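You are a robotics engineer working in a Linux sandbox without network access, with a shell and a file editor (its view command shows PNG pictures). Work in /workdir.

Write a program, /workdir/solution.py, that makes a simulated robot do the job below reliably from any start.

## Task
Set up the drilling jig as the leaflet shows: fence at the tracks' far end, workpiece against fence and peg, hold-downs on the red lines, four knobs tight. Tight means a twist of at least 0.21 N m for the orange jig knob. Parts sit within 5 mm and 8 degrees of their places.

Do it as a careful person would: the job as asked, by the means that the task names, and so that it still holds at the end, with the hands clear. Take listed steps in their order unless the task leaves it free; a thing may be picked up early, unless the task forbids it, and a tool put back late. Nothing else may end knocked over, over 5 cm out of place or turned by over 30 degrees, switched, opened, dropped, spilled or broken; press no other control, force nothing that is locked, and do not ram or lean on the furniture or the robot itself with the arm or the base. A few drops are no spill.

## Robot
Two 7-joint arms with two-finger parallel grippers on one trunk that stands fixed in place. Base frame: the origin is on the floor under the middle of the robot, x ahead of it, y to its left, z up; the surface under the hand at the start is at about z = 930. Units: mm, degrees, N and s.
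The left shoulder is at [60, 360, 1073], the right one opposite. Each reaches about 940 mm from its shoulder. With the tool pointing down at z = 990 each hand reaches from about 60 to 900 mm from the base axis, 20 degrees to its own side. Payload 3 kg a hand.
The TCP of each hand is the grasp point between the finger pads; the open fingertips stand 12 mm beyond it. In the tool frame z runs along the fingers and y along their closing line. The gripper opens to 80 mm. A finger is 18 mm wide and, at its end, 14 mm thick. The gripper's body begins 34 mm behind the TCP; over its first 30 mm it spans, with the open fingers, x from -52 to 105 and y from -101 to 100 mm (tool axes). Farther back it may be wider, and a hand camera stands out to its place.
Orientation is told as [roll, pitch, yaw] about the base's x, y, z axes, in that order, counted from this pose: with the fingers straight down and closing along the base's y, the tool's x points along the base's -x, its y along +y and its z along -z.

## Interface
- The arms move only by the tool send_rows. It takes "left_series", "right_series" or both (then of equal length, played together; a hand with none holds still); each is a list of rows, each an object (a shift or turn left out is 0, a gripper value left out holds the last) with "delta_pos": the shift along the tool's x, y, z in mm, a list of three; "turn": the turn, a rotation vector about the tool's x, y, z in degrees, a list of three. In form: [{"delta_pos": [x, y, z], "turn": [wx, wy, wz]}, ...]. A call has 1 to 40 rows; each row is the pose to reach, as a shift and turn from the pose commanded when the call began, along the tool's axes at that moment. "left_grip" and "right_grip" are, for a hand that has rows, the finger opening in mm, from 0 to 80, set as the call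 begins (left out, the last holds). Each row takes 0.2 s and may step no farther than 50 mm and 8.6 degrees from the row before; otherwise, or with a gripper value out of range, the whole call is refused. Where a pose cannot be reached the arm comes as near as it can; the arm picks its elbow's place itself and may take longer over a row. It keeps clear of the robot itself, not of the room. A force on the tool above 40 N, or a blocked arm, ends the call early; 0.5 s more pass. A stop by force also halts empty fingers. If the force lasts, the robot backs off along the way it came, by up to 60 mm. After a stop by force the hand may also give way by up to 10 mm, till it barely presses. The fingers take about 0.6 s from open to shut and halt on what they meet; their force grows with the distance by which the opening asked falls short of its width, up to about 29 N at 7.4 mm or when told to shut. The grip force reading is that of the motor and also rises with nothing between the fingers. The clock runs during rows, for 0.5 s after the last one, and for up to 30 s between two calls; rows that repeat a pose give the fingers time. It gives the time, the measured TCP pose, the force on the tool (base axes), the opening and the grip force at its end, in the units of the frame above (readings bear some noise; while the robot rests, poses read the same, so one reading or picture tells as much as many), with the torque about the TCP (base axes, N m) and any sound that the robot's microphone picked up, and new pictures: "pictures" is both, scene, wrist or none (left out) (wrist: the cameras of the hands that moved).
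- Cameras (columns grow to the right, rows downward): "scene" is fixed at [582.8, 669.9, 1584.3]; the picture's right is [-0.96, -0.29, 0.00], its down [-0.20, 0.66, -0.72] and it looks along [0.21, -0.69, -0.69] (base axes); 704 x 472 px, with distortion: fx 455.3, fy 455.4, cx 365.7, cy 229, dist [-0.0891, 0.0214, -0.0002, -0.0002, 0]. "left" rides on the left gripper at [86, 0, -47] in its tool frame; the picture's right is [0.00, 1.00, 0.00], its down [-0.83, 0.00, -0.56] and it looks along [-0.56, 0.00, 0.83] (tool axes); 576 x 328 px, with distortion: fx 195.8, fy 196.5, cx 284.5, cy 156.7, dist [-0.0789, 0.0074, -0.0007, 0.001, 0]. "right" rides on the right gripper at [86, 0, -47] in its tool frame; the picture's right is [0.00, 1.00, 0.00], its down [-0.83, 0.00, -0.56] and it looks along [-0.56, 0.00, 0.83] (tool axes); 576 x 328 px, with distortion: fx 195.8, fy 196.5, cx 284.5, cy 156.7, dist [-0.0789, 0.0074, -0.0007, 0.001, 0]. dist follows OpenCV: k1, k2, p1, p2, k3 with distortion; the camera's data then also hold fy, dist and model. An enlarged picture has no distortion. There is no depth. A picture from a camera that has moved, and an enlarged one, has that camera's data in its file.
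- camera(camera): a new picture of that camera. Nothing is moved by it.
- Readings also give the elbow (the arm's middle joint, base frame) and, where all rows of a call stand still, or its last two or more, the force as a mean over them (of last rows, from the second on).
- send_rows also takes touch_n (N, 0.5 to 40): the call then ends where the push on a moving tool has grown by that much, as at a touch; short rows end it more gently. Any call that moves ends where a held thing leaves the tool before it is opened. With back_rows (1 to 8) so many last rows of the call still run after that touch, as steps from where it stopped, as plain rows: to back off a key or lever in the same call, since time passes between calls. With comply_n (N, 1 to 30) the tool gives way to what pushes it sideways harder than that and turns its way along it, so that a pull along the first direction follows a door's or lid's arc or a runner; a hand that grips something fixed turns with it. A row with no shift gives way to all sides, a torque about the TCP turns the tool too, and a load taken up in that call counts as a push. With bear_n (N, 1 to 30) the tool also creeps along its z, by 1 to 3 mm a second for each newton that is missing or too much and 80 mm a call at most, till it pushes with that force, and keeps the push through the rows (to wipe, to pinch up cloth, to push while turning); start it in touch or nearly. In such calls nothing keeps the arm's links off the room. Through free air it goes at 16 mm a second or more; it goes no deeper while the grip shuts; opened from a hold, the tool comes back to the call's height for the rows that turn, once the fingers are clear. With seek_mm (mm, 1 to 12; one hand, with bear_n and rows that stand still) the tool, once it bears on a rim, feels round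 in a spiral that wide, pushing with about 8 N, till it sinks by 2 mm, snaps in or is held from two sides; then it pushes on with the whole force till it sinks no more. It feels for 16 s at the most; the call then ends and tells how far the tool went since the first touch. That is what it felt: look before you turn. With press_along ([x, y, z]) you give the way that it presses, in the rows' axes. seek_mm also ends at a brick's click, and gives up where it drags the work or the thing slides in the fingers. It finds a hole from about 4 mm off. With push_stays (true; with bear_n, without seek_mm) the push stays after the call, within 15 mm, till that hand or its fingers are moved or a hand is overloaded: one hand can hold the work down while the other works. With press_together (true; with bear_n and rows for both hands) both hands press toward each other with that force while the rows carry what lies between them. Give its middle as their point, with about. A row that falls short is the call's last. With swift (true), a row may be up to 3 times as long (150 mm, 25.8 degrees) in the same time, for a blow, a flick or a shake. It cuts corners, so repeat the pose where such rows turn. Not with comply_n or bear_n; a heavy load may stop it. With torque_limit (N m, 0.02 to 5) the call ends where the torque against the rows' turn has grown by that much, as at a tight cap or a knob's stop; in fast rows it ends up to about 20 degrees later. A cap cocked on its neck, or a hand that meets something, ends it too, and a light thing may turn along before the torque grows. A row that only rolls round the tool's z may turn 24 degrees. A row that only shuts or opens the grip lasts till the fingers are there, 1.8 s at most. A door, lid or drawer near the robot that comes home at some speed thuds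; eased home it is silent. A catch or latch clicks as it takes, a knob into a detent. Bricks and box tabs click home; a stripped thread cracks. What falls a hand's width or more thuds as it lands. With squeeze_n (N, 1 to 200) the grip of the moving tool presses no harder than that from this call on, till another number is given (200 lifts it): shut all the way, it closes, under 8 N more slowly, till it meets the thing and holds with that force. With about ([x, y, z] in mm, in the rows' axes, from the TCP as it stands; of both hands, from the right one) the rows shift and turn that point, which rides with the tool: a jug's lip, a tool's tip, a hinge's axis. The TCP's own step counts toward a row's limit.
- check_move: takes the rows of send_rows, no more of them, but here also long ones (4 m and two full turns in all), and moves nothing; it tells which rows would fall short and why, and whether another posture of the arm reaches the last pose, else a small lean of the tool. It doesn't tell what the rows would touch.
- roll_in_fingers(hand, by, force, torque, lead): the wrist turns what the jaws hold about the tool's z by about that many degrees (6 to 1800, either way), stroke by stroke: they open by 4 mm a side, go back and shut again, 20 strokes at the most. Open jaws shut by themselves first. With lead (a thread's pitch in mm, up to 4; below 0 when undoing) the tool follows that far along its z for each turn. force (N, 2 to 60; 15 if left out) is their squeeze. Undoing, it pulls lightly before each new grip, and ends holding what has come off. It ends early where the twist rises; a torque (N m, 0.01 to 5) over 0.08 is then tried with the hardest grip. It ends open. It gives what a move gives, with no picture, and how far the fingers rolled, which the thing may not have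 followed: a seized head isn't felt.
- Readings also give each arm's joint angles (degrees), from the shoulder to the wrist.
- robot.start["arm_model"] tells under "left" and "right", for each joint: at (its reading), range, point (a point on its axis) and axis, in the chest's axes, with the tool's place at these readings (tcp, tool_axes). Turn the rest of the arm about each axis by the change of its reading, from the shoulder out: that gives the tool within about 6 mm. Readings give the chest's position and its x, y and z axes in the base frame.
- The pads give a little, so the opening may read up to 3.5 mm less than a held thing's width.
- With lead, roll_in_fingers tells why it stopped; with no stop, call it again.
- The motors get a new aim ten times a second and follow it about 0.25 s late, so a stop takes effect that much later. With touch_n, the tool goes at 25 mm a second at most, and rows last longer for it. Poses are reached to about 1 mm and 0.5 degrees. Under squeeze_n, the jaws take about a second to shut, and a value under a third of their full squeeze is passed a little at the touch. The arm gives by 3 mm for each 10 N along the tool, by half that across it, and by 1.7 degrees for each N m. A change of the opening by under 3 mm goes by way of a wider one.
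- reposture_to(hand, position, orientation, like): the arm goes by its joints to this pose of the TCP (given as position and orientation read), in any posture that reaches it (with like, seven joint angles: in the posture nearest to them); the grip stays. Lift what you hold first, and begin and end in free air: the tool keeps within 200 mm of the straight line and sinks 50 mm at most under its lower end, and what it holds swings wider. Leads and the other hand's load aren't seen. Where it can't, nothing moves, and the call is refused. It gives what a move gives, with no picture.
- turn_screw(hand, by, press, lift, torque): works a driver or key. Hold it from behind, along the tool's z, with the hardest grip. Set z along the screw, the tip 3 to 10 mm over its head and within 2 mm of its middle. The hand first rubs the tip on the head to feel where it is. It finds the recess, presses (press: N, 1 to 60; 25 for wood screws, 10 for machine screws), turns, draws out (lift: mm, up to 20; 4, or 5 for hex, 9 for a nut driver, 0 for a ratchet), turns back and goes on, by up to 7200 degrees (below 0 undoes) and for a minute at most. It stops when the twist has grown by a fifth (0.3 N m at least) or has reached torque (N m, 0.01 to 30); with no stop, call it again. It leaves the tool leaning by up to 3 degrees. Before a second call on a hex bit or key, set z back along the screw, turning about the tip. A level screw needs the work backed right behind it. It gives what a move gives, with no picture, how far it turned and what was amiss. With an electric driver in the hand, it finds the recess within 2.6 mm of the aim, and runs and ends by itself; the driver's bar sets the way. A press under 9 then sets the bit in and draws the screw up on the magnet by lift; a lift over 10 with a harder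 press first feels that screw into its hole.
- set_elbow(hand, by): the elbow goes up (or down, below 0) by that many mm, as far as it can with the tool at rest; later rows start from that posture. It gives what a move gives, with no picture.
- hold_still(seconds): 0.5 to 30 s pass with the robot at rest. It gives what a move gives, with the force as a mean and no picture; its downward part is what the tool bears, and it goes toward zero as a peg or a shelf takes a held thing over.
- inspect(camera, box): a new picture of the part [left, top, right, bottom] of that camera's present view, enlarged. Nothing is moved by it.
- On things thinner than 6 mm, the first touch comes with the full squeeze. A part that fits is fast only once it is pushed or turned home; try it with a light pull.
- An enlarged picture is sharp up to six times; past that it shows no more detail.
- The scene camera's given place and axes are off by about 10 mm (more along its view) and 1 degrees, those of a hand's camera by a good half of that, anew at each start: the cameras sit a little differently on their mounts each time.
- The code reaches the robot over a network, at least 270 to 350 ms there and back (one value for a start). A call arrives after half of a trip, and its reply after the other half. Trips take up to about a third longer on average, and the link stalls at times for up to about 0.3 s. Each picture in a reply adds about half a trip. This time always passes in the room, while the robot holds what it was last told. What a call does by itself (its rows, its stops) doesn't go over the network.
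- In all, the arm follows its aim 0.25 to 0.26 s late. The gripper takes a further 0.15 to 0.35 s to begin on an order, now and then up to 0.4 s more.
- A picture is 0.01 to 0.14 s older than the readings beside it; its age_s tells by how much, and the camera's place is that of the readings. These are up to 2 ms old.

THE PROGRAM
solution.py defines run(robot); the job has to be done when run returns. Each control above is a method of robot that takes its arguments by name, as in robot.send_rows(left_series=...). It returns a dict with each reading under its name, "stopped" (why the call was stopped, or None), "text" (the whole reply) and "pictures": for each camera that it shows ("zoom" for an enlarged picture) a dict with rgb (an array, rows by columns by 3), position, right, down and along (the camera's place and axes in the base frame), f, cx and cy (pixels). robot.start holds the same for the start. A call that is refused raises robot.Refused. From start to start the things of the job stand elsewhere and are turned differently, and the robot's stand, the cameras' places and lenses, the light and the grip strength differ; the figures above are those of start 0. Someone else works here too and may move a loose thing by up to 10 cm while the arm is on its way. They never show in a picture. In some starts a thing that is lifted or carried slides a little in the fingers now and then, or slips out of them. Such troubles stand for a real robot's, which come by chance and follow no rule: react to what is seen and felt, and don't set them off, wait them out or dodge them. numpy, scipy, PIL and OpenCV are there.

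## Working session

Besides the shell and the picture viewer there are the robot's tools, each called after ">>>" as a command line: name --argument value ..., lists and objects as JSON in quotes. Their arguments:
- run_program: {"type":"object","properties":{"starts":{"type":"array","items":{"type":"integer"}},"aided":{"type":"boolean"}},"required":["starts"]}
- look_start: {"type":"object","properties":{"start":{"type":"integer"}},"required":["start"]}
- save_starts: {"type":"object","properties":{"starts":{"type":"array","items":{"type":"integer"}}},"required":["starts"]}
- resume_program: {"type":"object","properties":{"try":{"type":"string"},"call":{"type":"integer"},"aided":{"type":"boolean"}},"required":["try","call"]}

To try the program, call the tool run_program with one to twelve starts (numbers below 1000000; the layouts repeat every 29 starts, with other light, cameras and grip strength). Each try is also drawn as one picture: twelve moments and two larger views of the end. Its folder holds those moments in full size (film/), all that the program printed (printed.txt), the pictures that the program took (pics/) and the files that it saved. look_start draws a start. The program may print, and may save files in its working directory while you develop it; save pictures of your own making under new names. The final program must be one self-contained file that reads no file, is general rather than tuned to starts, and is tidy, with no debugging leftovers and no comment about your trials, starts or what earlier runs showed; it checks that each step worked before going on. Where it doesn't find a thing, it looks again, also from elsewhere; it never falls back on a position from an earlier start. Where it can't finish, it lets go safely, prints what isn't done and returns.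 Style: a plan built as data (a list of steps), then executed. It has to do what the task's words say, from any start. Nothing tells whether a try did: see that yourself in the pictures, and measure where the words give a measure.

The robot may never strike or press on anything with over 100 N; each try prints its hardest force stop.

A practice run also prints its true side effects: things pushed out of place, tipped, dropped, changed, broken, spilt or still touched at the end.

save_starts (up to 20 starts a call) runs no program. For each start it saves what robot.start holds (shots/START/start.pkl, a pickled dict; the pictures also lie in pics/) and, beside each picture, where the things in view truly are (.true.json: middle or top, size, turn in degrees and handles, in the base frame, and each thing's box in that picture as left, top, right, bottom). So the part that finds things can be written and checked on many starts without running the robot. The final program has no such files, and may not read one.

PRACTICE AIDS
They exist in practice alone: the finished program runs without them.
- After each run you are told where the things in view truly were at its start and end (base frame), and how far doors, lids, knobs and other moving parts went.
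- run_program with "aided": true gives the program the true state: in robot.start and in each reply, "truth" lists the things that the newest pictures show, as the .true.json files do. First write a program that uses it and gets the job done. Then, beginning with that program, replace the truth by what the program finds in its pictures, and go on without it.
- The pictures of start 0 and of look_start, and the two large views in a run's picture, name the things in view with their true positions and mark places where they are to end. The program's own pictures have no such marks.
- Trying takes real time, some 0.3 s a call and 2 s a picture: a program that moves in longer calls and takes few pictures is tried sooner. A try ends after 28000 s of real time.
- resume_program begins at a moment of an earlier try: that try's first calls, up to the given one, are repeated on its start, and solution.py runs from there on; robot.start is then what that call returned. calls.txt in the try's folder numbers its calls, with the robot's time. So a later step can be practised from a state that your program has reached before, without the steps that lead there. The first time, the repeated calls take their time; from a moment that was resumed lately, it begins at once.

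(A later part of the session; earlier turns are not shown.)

>>> run_program --starts '[137,140,144,116,117,119,120,124,126,129,130,135]' --aided true

```text
start 137: the program ran to its end; ended at 1721 s after 849 calls; force stops 0; side effects: none; picture: runs/025_start137/film.png
truly, at the start (base frame, mm): stop peg middle [830.0, 360.0, 964.0], turned -169.0 degrees; walnut jig fence middle [715.0, 247.0, 958.0], turned 0.0 degrees; cherry workpiece middle [655.0, -169.0, 952.0], turned 0.0 degrees; hold-down arm middle [819.0, -183.0, 958.0], turned -134.0 degrees; hold-down arm middle [550.0, -274.0, 943.0], turned -129.0 degrees; track bolt middle [765.0, 441.0, 955.0], turned 159.0 degrees; track bolt middle [759.0, 330.0, 967.0], turned 144.0 degrees; track bolt middle [546.0, 438.0, 955.0], turned 58.0 degrees; track bolt middle [606.0, 390.0, 967.0], turned 92.0 degrees; orange jig knob middle [615.0, -245.0, 953.0], turned -180.0 degrees; orange jig knob middle [599.0, -385.0, 941.0], turned -24.0 degrees; orange jig knob middle [751.0, -283.0, 953.0], turned 14.0 degrees; orange jig knob middle [687.0, -381.0, 941.0], turned -107.0 degrees; drill table middle [710.0, 40.0, 960.0], turned -90.0 degrees; jig parts board middle [740.0, 40.0, 946.0], turned -90.0 degrees
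truly, at the end (base frame, mm): stop peg middle [759.0, 113.0, 980.0], turned -172.0 degrees; walnut jig fence middle [795.0, 38.0, 994.0], turned -90.0 degrees; cherry workpiece middle [742.0, 40.0, 988.0], turned 90.0 degrees; hold-down arm middle [730.0, -52.0, 994.0], turned -90.0 degrees; hold-down arm middle [732.0, 130.0, 994.0], turned 92.0 degrees; track bolt middle [795.0, -61.0, 993.0], turned 87.0 degrees; track bolt middle [796.0, 139.0, 993.0], turned 87.0 degrees; track bolt middle [730.0, -61.0, 993.0], turned 87.0 degrees; track bolt middle [731.0, 139.0, 993.0], turned 87.0 degrees; orange jig knob middle [796.0, 139.0, 1021.0], turned 83.0 degrees; orange jig knob middle [731.0, 139.0, 1021.0], turned 108.0 degrees; orange jig knob middle [795.0, -61.0, 1021.0], turned 166.0 degrees; orange jig knob middle [730.0, -61.0, 1021.0], turned 139.0 degrees; spare bar lamp middle [527.0, 767.0, 941.0], turned -172.0 degrees; long cardboard box middle [740.0, -680.0, 1030.0], turned -178.0 degrees
left hold-down: the hold has been moved
left hold-down: the hold is no longer where it lay
[(17, 845)] 2182

start 140: the program ran to its end; ended at 1657 s after 828 calls; force stops 0; side effects: none; picture: runs/025_start140/film.png
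truly, at the start (base frame, mm): stop peg middle [780.0, 355.0, 964.0], turned -164.0 degrees; walnut jig fence middle [715.0, 197.0, 958.0], turned 0.0 degrees; cherry workpiece middle [655.0, -219.0, 952.0], turned 0.0 degrees; hold-down arm middle [604.0, -355.0, 949.0], turned 1.0 degrees; hold-down arm middle [777.0, -291.0, 949.0], turned 142.0 degrees; track bolt middle [679.0, 296.0, 967.0], turned -29.0 degrees; track bolt middle [534.0, 189.0, 955.0], turned -99.0 degrees; track bolt middle [686.0, 359.0, 967.0], turned -34.0 degrees; track bolt middle [852.0, 323.0, 967.0], turned 168.0 degrees; orange jig knob middle [615.0, -295.0, 953.0], turned -180.0 degrees; orange jig knob middle [634.0, -409.0, 941.0], turned 73.0 degrees; orange jig knob middle [686.0, -318.0, 953.0], turned 146.0 degrees; orange jig knob middle [766.0, -408.0, 941.0], turned 136.0 degrees; drill table middle [710.0, -10.0, 960.0], turned -90.0 degrees
truly, at the end (base frame, mm): stop peg middle [758.0, 62.0, 980.0], turned 167.0 degrees; walnut jig fence middle [795.0, -11.0, 994.0], turned 90.0 degrees; cherry workpiece middle [741.0, -10.0, 988.0], turned 90.0 degrees; hold-down arm middle [729.0, -102.0, 994.0], turned -91.0 degrees; hold-down arm middle [731.0, 79.0, 994.0], turned 91.0 degrees; track bolt middle [793.0, -112.0, 993.0], turned -93.0 degrees; track bolt middle [731.0, 89.0, 993.0], turned -93.0 degrees; track bolt middle [795.0, 88.0, 993.0], turned -93.0 degrees; track bolt middle [729.0, -111.0, 993.0], turned 87.0 degrees; orange jig knob middle [729.0, -111.0, 1021.0], turned 68.0 degrees; orange jig knob middle [731.0, 89.0, 1021.0], turned 35.0 degrees; orange jig knob middle [793.0, -112.0, 1021.0], turned -58.0 degrees; orange jig knob middle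 [795.0, 88.0, 1021.0], turned -121.0 degrees; spare bar lamp middle [527.0, 717.0, 941.0], turned -172.0 degrees
workpiece: no hand gets at it
[(17, 824)] 2238

start 144: the program ran to its end; ended at 1837 s after 919 calls; force stops 0; side effects: none; picture: runs/025_start144/film.png
truly, at the start (base frame, mm): stop peg middle [779.0, 442.0, 952.0], turned 166.0 degrees; walnut jig fence middle [715.0, 247.0, 958.0], turned 0.0 degrees; cherry workpiece middle [655.0, -169.0, 952.0], turned 0.0 degrees; hold-down arm middle [643.0, -423.0, 937.0], turned 85.0 degrees; hold-down arm middle [528.0, -347.0, 937.0], turned 95.0 degrees; track bolt middle [745.0, 348.0, 967.0], turned 104.0 degrees; track bolt middle [761.0, 400.0, 967.0], turned -67.0 degrees; track bolt middle [664.0, 460.0, 938.0], turned -2.0 degrees; track bolt middle [520.0, 391.0, 938.0], turned -91.0 degrees; orange jig knob middle [523.0, -221.0, 941.0], turned -138.0 degrees; orange jig knob middle [588.0, -295.0, 953.0], turned 82.0 degrees; orange jig knob middle [690.0, -245.0, 953.0], turned 180.0 degrees; orange jig knob middle [690.0, -310.0, 953.0], turned 180.0 degrees; drill table middle [710.0, 40.0, 960.0], turned -90.0 degrees; jig parts board middle [740.0, 40.0, 946.0], turned -90.0 degrees
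truly, at the end (base frame, mm): stop peg middle [759.0, 114.0, 980.0], turned 165.0 degrees; walnut jig fence middle [795.0, 40.0, 994.0], turned -90.0 degrees; cherry workpiece middle [742.0, 41.0, 988.0], turned 90.0 degrees; hold-down arm middle [731.0, 131.0, 994.0], turned 89.0 degrees; hold-down arm middle [730.0, -50.0, 994.0], turned -89.0 degrees; track bolt middle [796.0, -59.0, 993.0], turned 90.0 degrees; track bolt middle [796.0, 140.0, 993.0], turned -93.0 degrees; track bolt middle [732.0, -60.0, 993.0], turned -93.0 degrees; track bolt middle [730.0, 141.0, 993.0], turned 88.0 degrees; orange jig knob middle [730.0, 140.0, 1021.0], turned 130.0 degrees; orange jig knob middle [732.0, -60.0, 1021.0], turned -29.0 degrees; orange jig knob middle [796.0, 140.0, 1021.0], turned 107.0 degrees; orange jig knob middle [796.0, -59.0, 1021.0], turned -11.0 degrees; end chest top drawer middle [514.0, -580.0, 785.0], slid to 0.0 (shut 0.0, open 420.0); spare bar lamp middle [528.0, 767.0, 941.0], turned -172.0 degrees; long cardboard box middle [740.0, -680.0, 1030.0], turned -178.0 degrees
truly, parts that move: end chest top drawer slides from 0 (shut) to 420 (open) mm: 0 at the start, 0 to 0 on the way, 0 at the end; narrow chest top drawer slides from 0 (shut) to 420 (open) mm: 0 at the start, 0 to 0 on the way, 0 at the end; end chest second drawer slides from 0 (shut) to 420 (open) mm: 0 at the start, 0 to 0 on the way, 0 at the end
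[(17, 914)] 2409

start 116: the program ran to its end; ended at 1744 s after 871 calls; force stops 0; side effects: none; picture: runs/025_start116/film.png
truly, at the start (base frame, mm): stop peg middle [769.0, 349.0, 964.0], turned 142.0 degrees; walnut jig fence middle [715.0, 197.0, 958.0], turned 0.0 degrees; cherry workpiece middle [670.0, -234.0, 952.0], turned -25.0 degrees; hold-down arm middle [544.0, -384.0, 942.0], turned -41.0 degrees; hold-down arm middle [827.0, -276.0, 949.0], turned -166.0 degrees; track bolt middle [650.0, 385.0, 955.0], turned -16.0 degrees; track bolt middle [869.0, 334.0, 967.0], turned 38.0 degrees; track bolt middle [572.0, 270.0, 967.0], turned -109.0 degrees; track bolt middle [855.0, 35.0, 967.0], turned -89.0 degrees; orange jig knob middle [562.0, -288.0, 953.0], turned 174.0 degrees; orange jig knob middle [585.0, -452.0, 941.0], turned 25.0 degrees; orange jig knob middle [658.0, -320.0, 953.0], turned -105.0 degrees; orange jig knob middle [734.0, -421.0, 941.0], turned 99.0 degrees; drill table middle [710.0, -10.0, 960.0], turned -90.0 degrees; jig parts board middle [740.0, -10.0, 946.0], turned -90.0 degrees
truly, at the end (base frame, mm): stop peg middle [758.0, 64.0, 980.0], turned 136.0 degrees; walnut jig fence middle [795.0, -10.0, 994.0], turned 90.0 degrees; cherry workpiece middle [742.0, -9.0, 988.0], turned 90.0 degrees; hold-down arm middle [729.0, -101.0, 994.0], turned -91.0 degrees; hold-down arm middle [732.0, 81.0, 994.0], turned 90.0 degrees; track bolt middle [795.0, -110.0, 993.0], turned -91.0 degrees; track bolt middle [730.0, -110.0, 993.0], turned -91.0 degrees; track bolt middle [731.0, 90.0, 993.0], turned -93.0 degrees; track bolt middle [795.0, 90.0, 993.0], turned 87.0 degrees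; orange jig knob middle [730.0, -110.0, 1021.0], turned 57.0 degrees; orange jig knob middle [731.0, 90.0, 1021.0], turned 173.0 degrees; orange jig knob middle [795.0, 90.0, 1021.0], turned -116.0 degrees; orange jig knob middle [795.0, -110.0, 1021.0], turned -49.0 degrees; spare bar lamp middle [528.0, 717.0, 941.0], turned -172.0 degrees
[(17, 867)] 2256

start 117: the program ran to its end; ended at 1434 s after 743 calls; force stops 0; side effects: none; picture: runs/025_start117/film.png
truly, at the start (base frame, mm): stop peg middle [900.0, 240.0, 964.0], turned 117.0 degrees; walnut jig fence middle [715.0, 147.0, 958.0], turned 0.0 degrees; cherry workpiece middle [655.0, -269.0, 952.0], turned 0.0 degrees; hold-down arm middle [666.0, -488.0, 937.0], turned 39.0 degrees; hold-down arm middle [791.0, -325.0, 949.0], turned -126.0 degrees; track bolt middle [530.0, 123.0, 955.0], turned -22.0 degrees; track bolt middle [592.0, 357.0, 955.0], turned 155.0 degrees; track bolt middle [681.0, 358.0, 937.0], turned 89.0 degrees; track bolt middle [522.0, 235.0, 955.0], turned -10.0 degrees; orange jig knob middle [507.0, -296.0, 941.0], turned -170.0 degrees; orange jig knob middle [540.0, -426.0, 941.0], turned 168.0 degrees; orange jig knob middle [622.0, -374.0, 953.0], turned -111.0 degrees; orange jig knob middle [690.0, -410.0, 953.0], turned 180.0 degrees; drill table middle [710.0, -60.0, 960.0], turned -90.0 degrees; jig parts board middle [740.0, -60.0, 946.0], turned -90.0 degrees
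truly, at the end (base frame, mm): stop peg middle [758.0, 13.0, 981.0], turned 22.0 degrees; walnut jig fence middle [795.0, -61.0, 994.0], turned 90.0 degrees; cherry workpiece middle [742.0, -60.0, 988.0], turned 90.0 degrees; hold-down arm middle [729.0, 31.0, 994.0], turned 90.0 degrees; hold-down arm middle [715.0, -301.0, 958.0], turned 108.0 degrees; track bolt middle [795.0, 39.0, 993.0], turned -93.0 degrees; track bolt middle [794.0, -161.0, 993.0], turned 87.0 degrees; track bolt middle [730.0, -161.0, 992.0], turned -90.0 degrees; track bolt middle [729.0, 40.0, 992.0], turned -90.0 degrees; orange jig knob middle [507.0, -296.0, 941.0], turned -170.0 degrees; orange jig knob middle [540.0, -426.0, 941.0], turned 168.0 degrees; orange jig knob middle [795.0, 39.0, 1021.0], turned -15.0 degrees; orange jig knob middle [794.0, -161.0, 1021.0], turned 85.0 degrees; drill table middle [710.0, -61.0, 960.0], turned -90.0 degrees; jig parts board middle [740.0, -60.0, 946.0], turned -90.0 degrees; leaflet middle [1063.0, -60.0, 1063.0], turned -89.0 degrees
right hold-down: it is not where it was put
right hold-down: there is no hold that can be taken
right hold-down: there is no hold that can be taken
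right hold-down: there is no hold that can be taken
right hold-down: there is no hold that can be taken
right hold-down: there is no hold that can be taken
right hold-down: there is no hold that can be taken
right hold-down: there is no hold that can be taken
right hold-down: there is no hold that can be taken
right hold-down: there is no hold that can be taken
k+1}.pkl'); done.append((k + 1, R.n))
    ~~~~~~~^^^^^^^^^^^^^^^^^^^^^^^^^^^^^^^^^^^^^^^^^^^^^^^^^^^
  File "solution.py", line 2097, in persist
    raise Trouble(f'{name} failed {ATTEMPTS} times')
<run_path>.Trouble: right hold-down failed 10 times

[(14, 627)] 1786

start 119: the program ran to its end; ended at 1871 s after 963 calls; force stops 0; side effects: none; picture: runs/025_start119/film.png
truly, at the start (base frame, mm): stop peg middle [810.0, 436.0, 964.0], turned 169.0 degrees; walnut jig fence middle [715.0, 297.0, 958.0], turned 0.0 degrees; cherry workpiece middle [655.0, -119.0, 952.0], turned 0.0 degrees; hold-down arm middle [610.0, -332.0, 937.0], turned -124.0 degrees; hold-down arm middle [835.0, -267.0, 949.0], turned 142.0 degrees; track bolt middle [672.0, 346.0, 967.0], turned 78.0 degrees; track bolt middle [779.0, 493.0, 955.0], turned -111.0 degrees; track bolt middle [730.0, 512.0, 955.0], turned -46.0 degrees; track bolt middle [579.0, 398.0, 967.0], turned -52.0 degrees; orange jig knob middle [534.0, -200.0, 945.0], turned -70.0 degrees; orange jig knob middle [537.0, -311.0, 941.0], turned 17.0 degrees; orange jig knob middle [690.0, -195.0, 953.0], turned 180.0 degrees; orange jig knob middle [703.0, -332.0, 941.0], turned -57.0 degrees; drill table middle [710.0, 90.0, 960.0], turned -90.0 degrees; jig parts board middle [740.0, 90.0, 946.0], turned -90.0 degrees
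truly, at the end (base frame, mm): stop peg middle [757.0, 162.0, 980.0], turned 135.0 degrees; walnut jig fence middle [795.0, 88.0, 994.0], turned -91.0 degrees; cherry workpiece middle [741.0, 90.0, 988.0], turned -90.0 degrees; hold-down arm middle [728.0, -2.0, 994.0], turned -90.0 degrees; hold-down arm middle [730.0, 179.0, 994.0], turned 90.0 degrees; track bolt middle [730.0, 189.0, 993.0], turned 87.0 degrees; track bolt middle [795.0, 188.0, 993.0], turned -93.0 degrees; track bolt middle [794.0, -12.0, 993.0], turned -93.0 degrees; track bolt middle [729.0, -11.0, 993.0], turned -93.0 degrees; orange jig knob middle [730.0, 189.0, 1021.0], turned -127.0 degrees; orange jig knob middle [729.0, -11.0, 1021.0], turned -95.0 degrees; orange jig knob middle [795.0, 188.0, 1021.0], turned 22.0 degrees; orange jig knob middle [794.0, -12.0, 1021.0], turned 55.0 degrees; long cardboard box middle [740.0, -630.0, 1030.0], turned -178.0 degrees
fence: no hand gets at it
fence: there is no fence that can be taken
[(17, 959)] 2287

start 120: the program ran to its end; ended at 1775 s after 871 calls; force stops 0; side effects: none; picture: runs/025_start120/film.png
truly, at the start (base frame, mm): stop peg middle [842.0, 325.0, 964.0], turned 93.0 degrees; walnut jig fence middle [715.0, 247.0, 958.0], turned 0.0 degrees; cherry workpiece middle [655.0, -169.0, 952.0], turned 0.0 degrees; hold-down arm middle [527.0, -97.0, 942.0], turned -74.0 degrees; hold-down arm middle [585.0, -381.0, 937.0], turned -122.0 degrees; track bolt middle [802.0, 439.0, 955.0], turned 11.0 degrees; track bolt middle [638.0, 300.0, 967.0], turned 111.0 degrees; track bolt middle [888.0, 304.0, 967.0], turned 99.0 degrees; track bolt middle [906.0, 246.0, 967.0], turned 127.0 degrees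; orange jig knob middle [615.0, -245.0, 953.0], turned 180.0 degrees; orange jig knob middle [637.0, -318.0, 953.0], turned 3.0 degrees; orange jig knob middle [778.0, -194.0, 953.0], turned -27.0 degrees; orange jig knob middle [744.0, -296.0, 953.0], turned 161.0 degrees; drill table middle [710.0, 40.0, 960.0], turned -90.0 degrees; jig parts board middle [740.0, 40.0, 946.0], turned -90.0 degrees
truly, at the end (base frame, mm): stop peg middle [759.0, 113.0, 980.0], turned 122.0 degrees; walnut jig fence middle [795.0, 39.0, 994.0], turned 90.0 degrees; cherry workpiece middle [742.0, 40.0, 988.0], turned 90.0 degrees; hold-down arm middle [731.0, 130.0, 994.0], turned 91.0 degrees; hold-down arm middle [730.0, -52.0, 994.0], turned -90.0 degrees; track bolt middle [796.0, 139.0, 993.0], turned -93.0 degrees; track bolt middle [795.0, -61.0, 993.0], turned 87.0 degrees; track bolt middle [731.0, 140.0, 993.0], turned -93.0 degrees; track bolt middle [730.0, -60.0, 993.0], turned 87.0 degrees; orange jig knob middle [731.0, 140.0, 1021.0], turned -13.0 degrees; orange jig knob middle [730.0, -60.0, 1021.0], turned -97.0 degrees; orange jig knob middle [796.0, 139.0, 1021.0], turned -156.0 degrees; orange jig knob middle [795.0, -61.0, 1021.0], turned -13.0 degrees; end chest top drawer middle [514.0, -580.0, 785.0], slid to 0.0 (shut 0.0, open 420.0); spare bar lamp middle [528.0, 767.0, 941.0], turned -172.0 degrees; long cardboard box middle [740.0, -680.0, 1030.0], turned -178.0 degrees
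truly, parts that move: end chest top drawer slides from 0 (shut) to 420 (open) mm: 0 at the start, 0 to 0 on the way, 0 at the end; end chest second drawer slides from 0 (shut) to 420 (open) mm: 0 at the start, 0 to 0 on the way, 0 at the end
[(17, 866)] 2303

start 124: the program ran to its end; ended at 2394 s after 1215 calls; force stops 0; side effects: none; picture: runs/025_start124/film.png
truly, at the start (base frame, mm): stop peg middle [793.0, 434.0, 952.0], turned 167.0 degrees; walnut jig fence middle [725.0, 271.0, 958.0], turned 1.0 degrees; cherry workpiece middle [655.0, -169.0, 952.0], turned 0.0 degrees; hold-down arm middle [765.0, -184.0, 955.0], turned 109.0 degrees; hold-down arm middle [850.0, -201.0, 958.0], turned -90.0 degrees; track bolt middle [715.0, 395.0, 967.0], turned 85.0 degrees; track bolt middle [792.0, 376.0, 967.0], turned -76.0 degrees; track bolt middle [861.0, 78.0, 967.0], turned -108.0 degrees; track bolt middle [672.0, 433.0, 955.0], turned 22.0 degrees; orange jig knob middle [508.0, -251.0, 941.0], turned 175.0 degrees; orange jig knob middle [623.0, -353.0, 941.0], turned 82.0 degrees; orange jig knob middle [667.0, -235.0, 953.0], turned -44.0 degrees; orange jig knob middle [736.0, -376.0, 941.0], turned 36.0 degrees; drill table middle [710.0, 40.0, 960.0], turned -90.0 degrees; jig parts board middle [740.0, 40.0, 946.0], turned -90.0 degrees
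truly, at the end (base frame, mm): stop peg middle [758.0, 113.0, 980.0], turned 156.0 degrees; walnut jig fence middle [795.0, 40.0, 994.0], turned 90.0 degrees; cherry workpiece middle [742.0, 40.0, 988.0], turned 90.0 degrees; hold-down arm middle [729.0, -51.0, 994.0], turned -91.0 degrees; hold-down arm middle [731.0, 130.0, 994.0], turned 91.0 degrees; track bolt middle [795.0, -60.0, 993.0], turned 87.0 degrees; track bolt middle [794.0, 140.0, 993.0], turned -93.0 degrees; track bolt middle [732.0, 140.0, 993.0], turned 87.0 degrees; track bolt middle [729.0, -60.0, 993.0], turned -93.0 degrees; orange jig knob middle [732.0, 140.0, 1021.0], turned 127.0 degrees; orange jig knob middle [729.0, -60.0, 1021.0], turned -39.0 degrees; orange jig knob middle [795.0, -60.0, 1021.0], turned 107.0 degrees; orange jig knob middle [794.0, 140.0, 1021.0], turned -104.0 degrees; spare bar lamp middle [528.0, 767.0, 941.0], turned -172.0 degrees; long cardboard box middle [740.0, -680.0, 1030.0], turned -178.0 degrees
right clamp bolt: there is no bolt that can be taken
right clamp bolt: there is no bolt that can be taken
right clamp bolt: there is no bolt that can be taken
right clamp bolt: there is no bolt that can be taken
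right hold-down: the hold does not go down into its place
right hold-down: it sits off its place
[(17, 1211)] 2925

start 126: the program ran to its end; ended at 1862 s after 953 calls; force stops 0; side effects: none; picture: runs/025_start126/film.png
truly, at the start (base frame, mm): stop peg middle [877.0, 309.0, 964.0], turned -27.0 degrees; walnut jig fence middle [715.0, 247.0, 958.0], turned 0.0 degrees; cherry workpiece middle [655.0, -169.0, 952.0], turned 0.0 degrees; hold-down arm middle [821.0, -343.0, 950.0], turned -144.0 degrees; hold-down arm middle [779.0, -261.0, 949.0], turned 21.0 degrees; track bolt middle [513.0, 51.0, 937.0], turned -6.0 degrees; track bolt middle [778.0, 382.0, 967.0], turned 22.0 degrees; track bolt middle [562.0, 377.0, 967.0], turned 124.0 degrees; track bolt middle [613.0, 460.0, 955.0], turned -53.0 degrees; orange jig knob middle [615.0, -245.0, 953.0], turned 180.0 degrees; orange jig knob middle [545.0, -272.0, 945.0], turned 79.0 degrees; orange jig knob middle [668.0, -234.0, 953.0], turned 9.0 degrees; orange jig knob middle [664.0, -395.0, 941.0], turned -91.0 degrees; drill table middle [710.0, 40.0, 960.0], turned -90.0 degrees; jig parts board middle [740.0, 40.0, 946.0], turned -90.0 degrees
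truly, at the end (base frame, mm): stop peg middle [759.0, 113.0, 980.0], turned -111.0 degrees; walnut jig fence middle [795.0, 39.0, 994.0], turned 89.0 degrees; cherry workpiece middle [742.0, 40.0, 988.0], turned 90.0 degrees; hold-down arm middle [730.0, -52.0, 994.0], turned -91.0 degrees; hold-down arm middle [731.0, 130.0, 994.0], turned 92.0 degrees; track bolt middle [796.0, 139.0, 993.0], turned -92.0 degrees; track bolt middle [795.0, -61.0, 993.0], turned -92.0 degrees; track bolt middle [730.0, -61.0, 993.0], turned 87.0 degrees; track bolt middle [730.0, 139.0, 993.0], turned -93.0 degrees; orange jig knob middle [796.0, 139.0, 1021.0], turned 84.0 degrees; orange jig knob middle [730.0, 139.0, 1021.0], turned 73.0 degrees; orange jig knob middle [730.0, -61.0, 1021.0], turned -96.0 degrees; orange jig knob middle [795.0, -61.0, 1021.0], turned 47.0 degrees; end chest top drawer middle [514.0, -580.0, 785.0], slid to 0.0 (shut 0.0, open 420.0); spare bar lamp middle [528.0, 767.0, 941.0], turned -172.0 degrees; long cardboard box middle [740.0, -680.0, 1030.0], turned -178.0 degrees
truly, parts that move: end chest top drawer slides from 0 (shut) to 420 (open) mm: 0 at the start, 0 to 0 on the way, 0 at the end; end chest second drawer slides from 0 (shut) to 420 (open) mm: 0 at the start, 0 to 0 on the way, 0 at the end
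left fence bolt: the bolt is no longer where it lay
[(17, 949)] 2323

start 129: the program ran to its end; ended at 2218 s after 1171 calls; force stops 0; side effects: none; picture: runs/025_start129/film.png
truly, at the start (base frame, mm): stop peg middle [887.0, 373.0, 964.0], turned 103.0 degrees; walnut jig fence middle [757.0, 230.0, 958.0], turned 1.0 degrees; cherry workpiece middle [655.0, -169.0, 952.0], turned 0.0 degrees; hold-down arm middle [810.0, -151.0, 958.0], turned 156.0 degrees; hold-down arm middle [831.0, -313.0, 949.0], turned -163.0 degrees; track bolt middle [744.0, 292.0, 967.0], turned 100.0 degrees; track bolt middle [844.0, 395.0, 967.0], turned -37.0 degrees; track bolt middle [874.0, 300.0, 967.0], turned -66.0 degrees; track bolt middle [529.0, 416.0, 955.0], turned -135.0 degrees; orange jig knob middle [588.0, -245.0, 953.0], turned -117.0 degrees; orange jig knob middle [620.0, -403.0, 941.0], turned -149.0 degrees; orange jig knob middle [680.0, -285.0, 953.0], turned 128.0 degrees; orange jig knob middle [739.0, -385.0, 941.0], turned 147.0 degrees; drill table middle [710.0, 40.0, 960.0], turned -90.0 degrees; jig parts board middle [740.0, 40.0, 946.0], turned -90.0 degrees
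truly, at the end (base frame, mm): stop peg middle [758.0, 114.0, 980.0], turned 15.0 degrees; walnut jig fence middle [795.0, 39.0, 994.0], turned 90.0 degrees; cherry workpiece middle [742.0, 41.0, 988.0], turned 90.0 degrees; hold-down arm middle [730.0, 131.0, 994.0], turned 92.0 degrees; hold-down arm middle [730.0, -51.0, 994.0], turned -90.0 degrees; track bolt middle [795.0, 140.0, 993.0], turned 87.0 degrees; track bolt middle [730.0, -60.0, 993.0], turned -92.0 degrees; track bolt middle [729.0, 140.0, 993.0], turned 87.0 degrees; track bolt middle [795.0, -60.0, 993.0], turned 87.0 degrees; orange jig knob middle [730.0, -60.0, 1021.0], turned 132.0 degrees; orange jig knob middle [729.0, 140.0, 1021.0], turned -9.0 degrees; orange jig knob middle [795.0, 140.0, 1021.0], turned 18.0 degrees; orange jig knob middle [795.0, -60.0, 1021.0], turned -67.0 degrees; spare bar lamp middle [528.0, 767.0, 941.0], turned -172.0 degrees; long cardboard box middle [740.0, -680.0, 1030.0], turned -178.0 degrees
fence: there is no fence that can be taken
fence: no hand gets at it
fence: there is no fence that can be taken
fence: there is no fence that can be taken
[(17, 1167)] 2564

start 130: the program ran to its end; ended at 1778 s after 918 calls; force stops 0; side effects: none; picture: runs/025_start130/film.png
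truly, at the start (base frame, mm): stop peg middle [845.0, 409.0, 964.0], turned -79.0 degrees; walnut jig fence middle [683.0, 250.0, 958.0], turned -6.0 degrees; cherry workpiece middle [655.0, -169.0, 952.0], turned 0.0 degrees; hold-down arm middle [726.0, -371.0, 943.0], turned -95.0 degrees; hold-down arm middle [850.0, -201.0, 958.0], turned -90.0 degrees; track bolt middle [679.0, 456.0, 955.0], turned -45.0 degrees; track bolt middle [544.0, 166.0, 955.0], turned -96.0 degrees; track bolt middle [610.0, 428.0, 955.0], turned 77.0 degrees; track bolt middle [515.0, 396.0, 937.0], turned -171.0 degrees; orange jig knob middle [615.0, -245.0, 953.0], turned 180.0 degrees; orange jig knob middle [555.0, -348.0, 945.0], turned 179.0 degrees; orange jig knob middle [736.0, -281.0, 953.0], turned -12.0 degrees; orange jig knob middle [654.0, -392.0, 941.0], turned 14.0 degrees; drill table middle [710.0, 40.0, 960.0], turned -90.0 degrees; jig parts board middle [740.0, 40.0, 946.0], turned -90.0 degrees
truly, at the end (base frame, mm): stop peg middle [759.0, 114.0, 980.0], turned -15.0 degrees; walnut jig fence middle [795.0, 40.0, 994.0], turned 90.0 degrees; cherry workpiece middle [742.0, 41.0, 988.0], turned 90.0 degrees; hold-down arm middle [730.0, -51.0, 994.0], turned -90.0 degrees; hold-down arm middle [732.0, 131.0, 994.0], turned 91.0 degrees; track bolt middle [796.0, -60.0, 993.0], turned -93.0 degrees; track bolt middle [796.0, 140.0, 993.0], turned -93.0 degrees; track bolt middle [732.0, 140.0, 993.0], turned 87.0 degrees; track bolt middle [730.0, -60.0, 993.0], turned 87.0 degrees; orange jig knob middle [796.0, 140.0, 1021.0], turned 77.0 degrees; orange jig knob middle [732.0, 140.0, 1021.0], turned 125.0 degrees; orange jig knob middle [796.0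, -60.0, 1021.0], turned 168.0 degrees; orange jig knob middle [730.0, -60.0, 1021.0], turned -101.0 degrees; end chest top drawer middle [514.0, -580.0, 785.0], slid to 0.0 (shut 0.0, open 420.0); spare bar lamp middle [527.0, 767.0, 941.0], turned -172.0 degrees; long cardboard box middle [740.0, -680.0, 1030.0], turned -178.0 degrees
truly, parts that move: end chest top drawer slides from 0 (shut) to 420 (open) mm: 0 at the start, 0 to 0 on the way, 0 at the end; end chest second drawer slides from 0 (shut) to 420 (open) mm: 0 at the start, 0 to 0 on the way, 0 at the end
right clamp bolt: the bolt is no longer where it lay
[(17, 914)] 2281

start 135: the program ran to its end; ended at 1724 s after 840 calls; force stops 0; side effects: none; picture: runs/025_start135/film.png
truly, at the start (base frame, mm): stop peg middle [769.0, 381.0, 964.0], turned 59.0 degrees; walnut jig fence middle [715.0, 247.0, 958.0], turned 0.0 degrees; cherry workpiece middle [655.0, -169.0, 952.0], turned 0.0 degrees; hold-down arm middle [760.0, -305.0, 948.0], turned 87.0 degrees; hold-down arm middle [837.0, -231.0, 949.0], turned -113.0 degrees; track bolt middle [797.0, 434.0, 955.0], turned 107.0 degrees; track bolt middle [544.0, 280.0, 955.0], turned -104.0 degrees; track bolt middle [740.0, 342.0, 967.0], turned -104.0 degrees; track bolt middle [894.0, 261.0, 967.0], turned -150.0 degrees; orange jig knob middle [523.0, -186.0, 941.0], turned -22.0 degrees; orange jig knob middle [534.0, -309.0, 941.0], turned -145.0 degrees; orange jig knob middle [700.0, -236.0, 953.0], turned 41.0 degrees; orange jig knob middle [616.0, -347.0, 943.0], turned 5.0 degrees; drill table middle [710.0, 40.0, 960.0], turned -90.0 degrees; jig parts board middle [740.0, 40.0, 946.0],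 turned -90.0 degrees
truly, at the end (base frame, mm): stop peg middle [759.0, 113.0, 980.0], turned 40.0 degrees; walnut jig fence middle [796.0, 39.0, 994.0], turned -90.0 degrees; cherry workpiece middle [743.0, 40.0, 988.0], turned 90.0 degrees; hold-down arm middle [730.0, -52.0, 994.0], turned -90.0 degrees; hold-down arm middle [732.0, 130.0, 994.0], turned 91.0 degrees; track bolt middle [796.0, 139.0, 993.0], turned 87.0 degrees; track bolt middle [732.0, 139.0, 993.0], turned -93.0 degrees; track bolt middle [796.0, -61.0, 993.0], turned -91.0 degrees; track bolt middle [731.0, -61.0, 993.0], turned 87.0 degrees; orange jig knob middle [731.0, -61.0, 1021.0], turned -97.0 degrees; orange jig knob middle [796.0, 139.0, 1021.0], turned 137.0 degrees; orange jig knob middle [796.0, -61.0, 1021.0], turned 177.0 degrees; orange jig knob middle [732.0, 139.0, 1021.0], turned -126.0 degrees; spare bar lamp middle [528.0, 767.0, 941.0], turned -172.0 degrees; long cardboard box middle [740.0, -680.0, 1030.0], turned -178.0 degrees
workpiece: the work has been moved
workpiece: the work is no longer where it lay
[(17, 836)] 2250
```

```bash
cd /workdir; ls; wc -l src/*; cat dev/sm.sh dev/lg.sh; dev/sm.sh 025
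```

```text
dev
pics
runs
shots
solution.py
src
src_022
src_023
src_024
src_025
start0
   187 src/a_geometry.py
   108 src/b_parts.py
   307 src/c_vision.py
   104 src/d_room.py
   231 src/e_hand.py
   306 src/f_cell.py
   152 src/g_plan.py
   236 src/h_skills.py
   387 src/i_jobs.py
    97 src/j_run.py
  2115 total
#!/bin/bash
# summary of runs: step times and troubles
for r in "$@"; do for d in /workdir/runs/${r}*; do echo "== $(basename $d)"; grep -aE "STEP|TROUBLE|REFUSED|Error|DONE" $d/log.txt | sed -E 's/\[([0-9]+) ([0-9]+)s\] === STEP ([0-9]+).*/S\3@\1:\2/; s/ DONE.*/ END/; s/TROUBLE/!/; s/\(left hand\)|\(right hand\)//; s/; the commanded.*//; s/\(the readings.*//' | cut -c1-130 | tr '\n' ' '; echo; done; done
#!/bin/bash
# lg.sh RUN 'from pattern' [lines] [width]
sed -n "/$2/,\$p" /workdir/runs/$1/log.txt | sed 's/ M \[[^]]*\]//; s/ q \[[^]]*\]//; s/left_grip/g/; s/right_grip/g/; s/ (left hand)//; s/ (right hand)//; s/ true yaw / ty /' | grep -v "^\[[0-9]* [0-9]*s\]   [lr] 1  \[" | cut -c1-${4:-190} | head -${3:-60}
== 025_start116
S0@88:128 S1@107:166 S2@133:214 S3@174:293 S4@215:379 S5@215:379 S6@215:379 S7@253:457 S8@321:612 S9@428:842 S10@428:842 S11@467:909 S12@505:989 S13@570:1098 S14@619:1194 S15@718:1407 S16@794:1573 [871 1743s] END 
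== 025_start117
S0@88:124 S1@88:124 S2@128:207 S3@174:303 S4@220:394 S5@220:394 S6@220:394 S7@257:463 S8@326:621 S9@414:821 S10@414:821 S11@456:894 S12@536:1054 S13@598:1155 S14@627:1207 [645 1237s] ! the hold slipped out of the fingers [655 1254s] ! it is not where it was put [666 1276s] ! there is no hold that can be taken [682 1311s] ! there is no hold that can be taken [686 1318s] ! there is no hold that can be taken [701 1349s] ! there is no hold that can be taken [705 1356s] ! there is no hold that can be taken [720 1388s] ! there is no hold that can be taken [724 1395s] ! there is no hold that can be taken [739 1426s] ! there is no hold that can be taken [743 1433s] ! there is no hold that can be taken [743 1433s] ! right hold-down failed 10 times [743 1433s] END 
== 025_start119
S0@89:137 S1@89:137 S2@119:197 S3@159:275 S4@201:362 S5@201:362 S6@201:362 [219 388s] ! no hand gets at it [271 492s] ! there is no fence that can be taken S7@364:644 S8@452:846 S9@527:1018 S10@527:1018 S11@568:1088 S12@608:1166 S13@669:1263 S14@722:1363 S15@754:1419 S16@837:1600 [963 1871s] END 
== 025_start120
S0@93:147 S1@93:147 S2@139:225 S3@181:311 S4@221:396 S5@221:396 S6@221:396 S7@255:455 S8@341:651 S9@433:862 S10@433:862 S11@473:946 S12@510:1027 S13@577:1148 S14@676:1356 S15@708:1414 S16@782:1574 [871 1774s] END 
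== 025_start124
S0@118:183 S1@136:228 S2@162:276 S3@204:358 S4@245:442 S5@245:442 S6@245:442 S7@280:499 S8@365:695 S9@487:965 S10@487:965 S11@527:1034 [536 1053s] ! there is no bolt that can be taken [551 1089s] ! there is no bolt that can be taken [578 1155s] ! there is no bolt that can be taken [591 1179s] ! there is no bolt that can be taken S12@673:1353 S13@726:1445 S14@781:1547 [874 1697s] ! the hold does not go down into its place [917 1770s] ! it sits off its place S15@959:1840 S16@1064:2059 [1215 2394s] END 
== 025_start126
S0@90:127 S1@90:127 S2@119:185 [168 280s] ! the bolt is no longer where it lay S3@209:367 S4@248:448 S5@248:448 S6@248:448 S7@284:506 S8@374:702 S9@471:915 S10@471:915 S11@514:986 S12@552:1059 S13@616:1170 S14@664:1258 S15@750:1437 S16@837:1624 [953 1862s] END 
== 025_start129
S0@96:134 S1@117:186 S2@148:254 S3@187:330 S4@229:419 S5@229:419 S6@229:419 [279 501s] ! there is no fence that can be taken [343 606s] ! no hand gets at it [452 794s] ! there is no fence that can be taken [551 990s] ! there is no fence that can be taken S7@619:1097 S8@706:1290 S9@805:1503 S10@805:1503 S11@843:1568 S12@881:1645 S13@931:1736 S14@982:1824 S15@1011:1876 S16@1083:2025 [1171 2217s] END 
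== 025_start130
S0@92:130 S1@92:130 S2@121:182 S3@170:276 S4@209:361 S5@209:361 S6@209:361 S7@246:422 S8@332:617 S9@433:830 S10@433:830 S11@475:907 [503 963s] ! the bolt is no longer where it lay S12@583:1126 S13@635:1217 S14@694:1325 S15@726:1382 S16@803:1541 [918 1778s] END 
== 025_start135
S0@93:147 S1@93:147 S2@118:199 S3@160:284 S4@200:370 S5@200:370 S6@200:370 S7@235:433 S8@325:645 S9@423:866 S10@423:866 S11@461:934 S12@500:1020 [512 1042s] ! the work has been moved [523 1060s] ! the work is no longer where it lay S13@585:1182 S14@635:1280 S15@667:1343 S16@740:1504 [840 1724s] END 
== 025_start137
S0@93:139 S1@93:139 S2@121:195 S3@172:292 S4@213:380 S5@213:380 S6@213:380 S7@248:443 S8@332:639 S9@422:845 S10@422:845 S11@463:916 S12@501:991 S13@558:1098 [569 1127s] ! the hold has been moved [578 1144s] ! the hold is no longer where it lay S14@643:1274 S15@675:1331 S16@757:1516 [849 1721s] END 
== 025_start140
S0@91:143 S1@91:143 S2@118:200 S3@160:283 S4@203:372 S5@203:372 S6@203:372 S7@242:451 S8@314:614 S9@425:857 S10@425:857 S11@463:922 S12@504:1007 [516 1030s] ! no hand gets at it S13@588:1156 S14@639:1249 S15@671:1311 S16@745:1471 [828 1657s] END 
== 025_start144
S0@90:134 S1@90:134 S2@119:194 S3@159:274 S4@201:362 S5@201:362 S6@201:362 S7@236:422 S8@325:625 S9@402:797 S10@402:797 S11@490:976 S12@563:1121 S13@625:1229 S14@676:1324 S15@710:1389 S16@792:1571 [919 1837s] END 
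```

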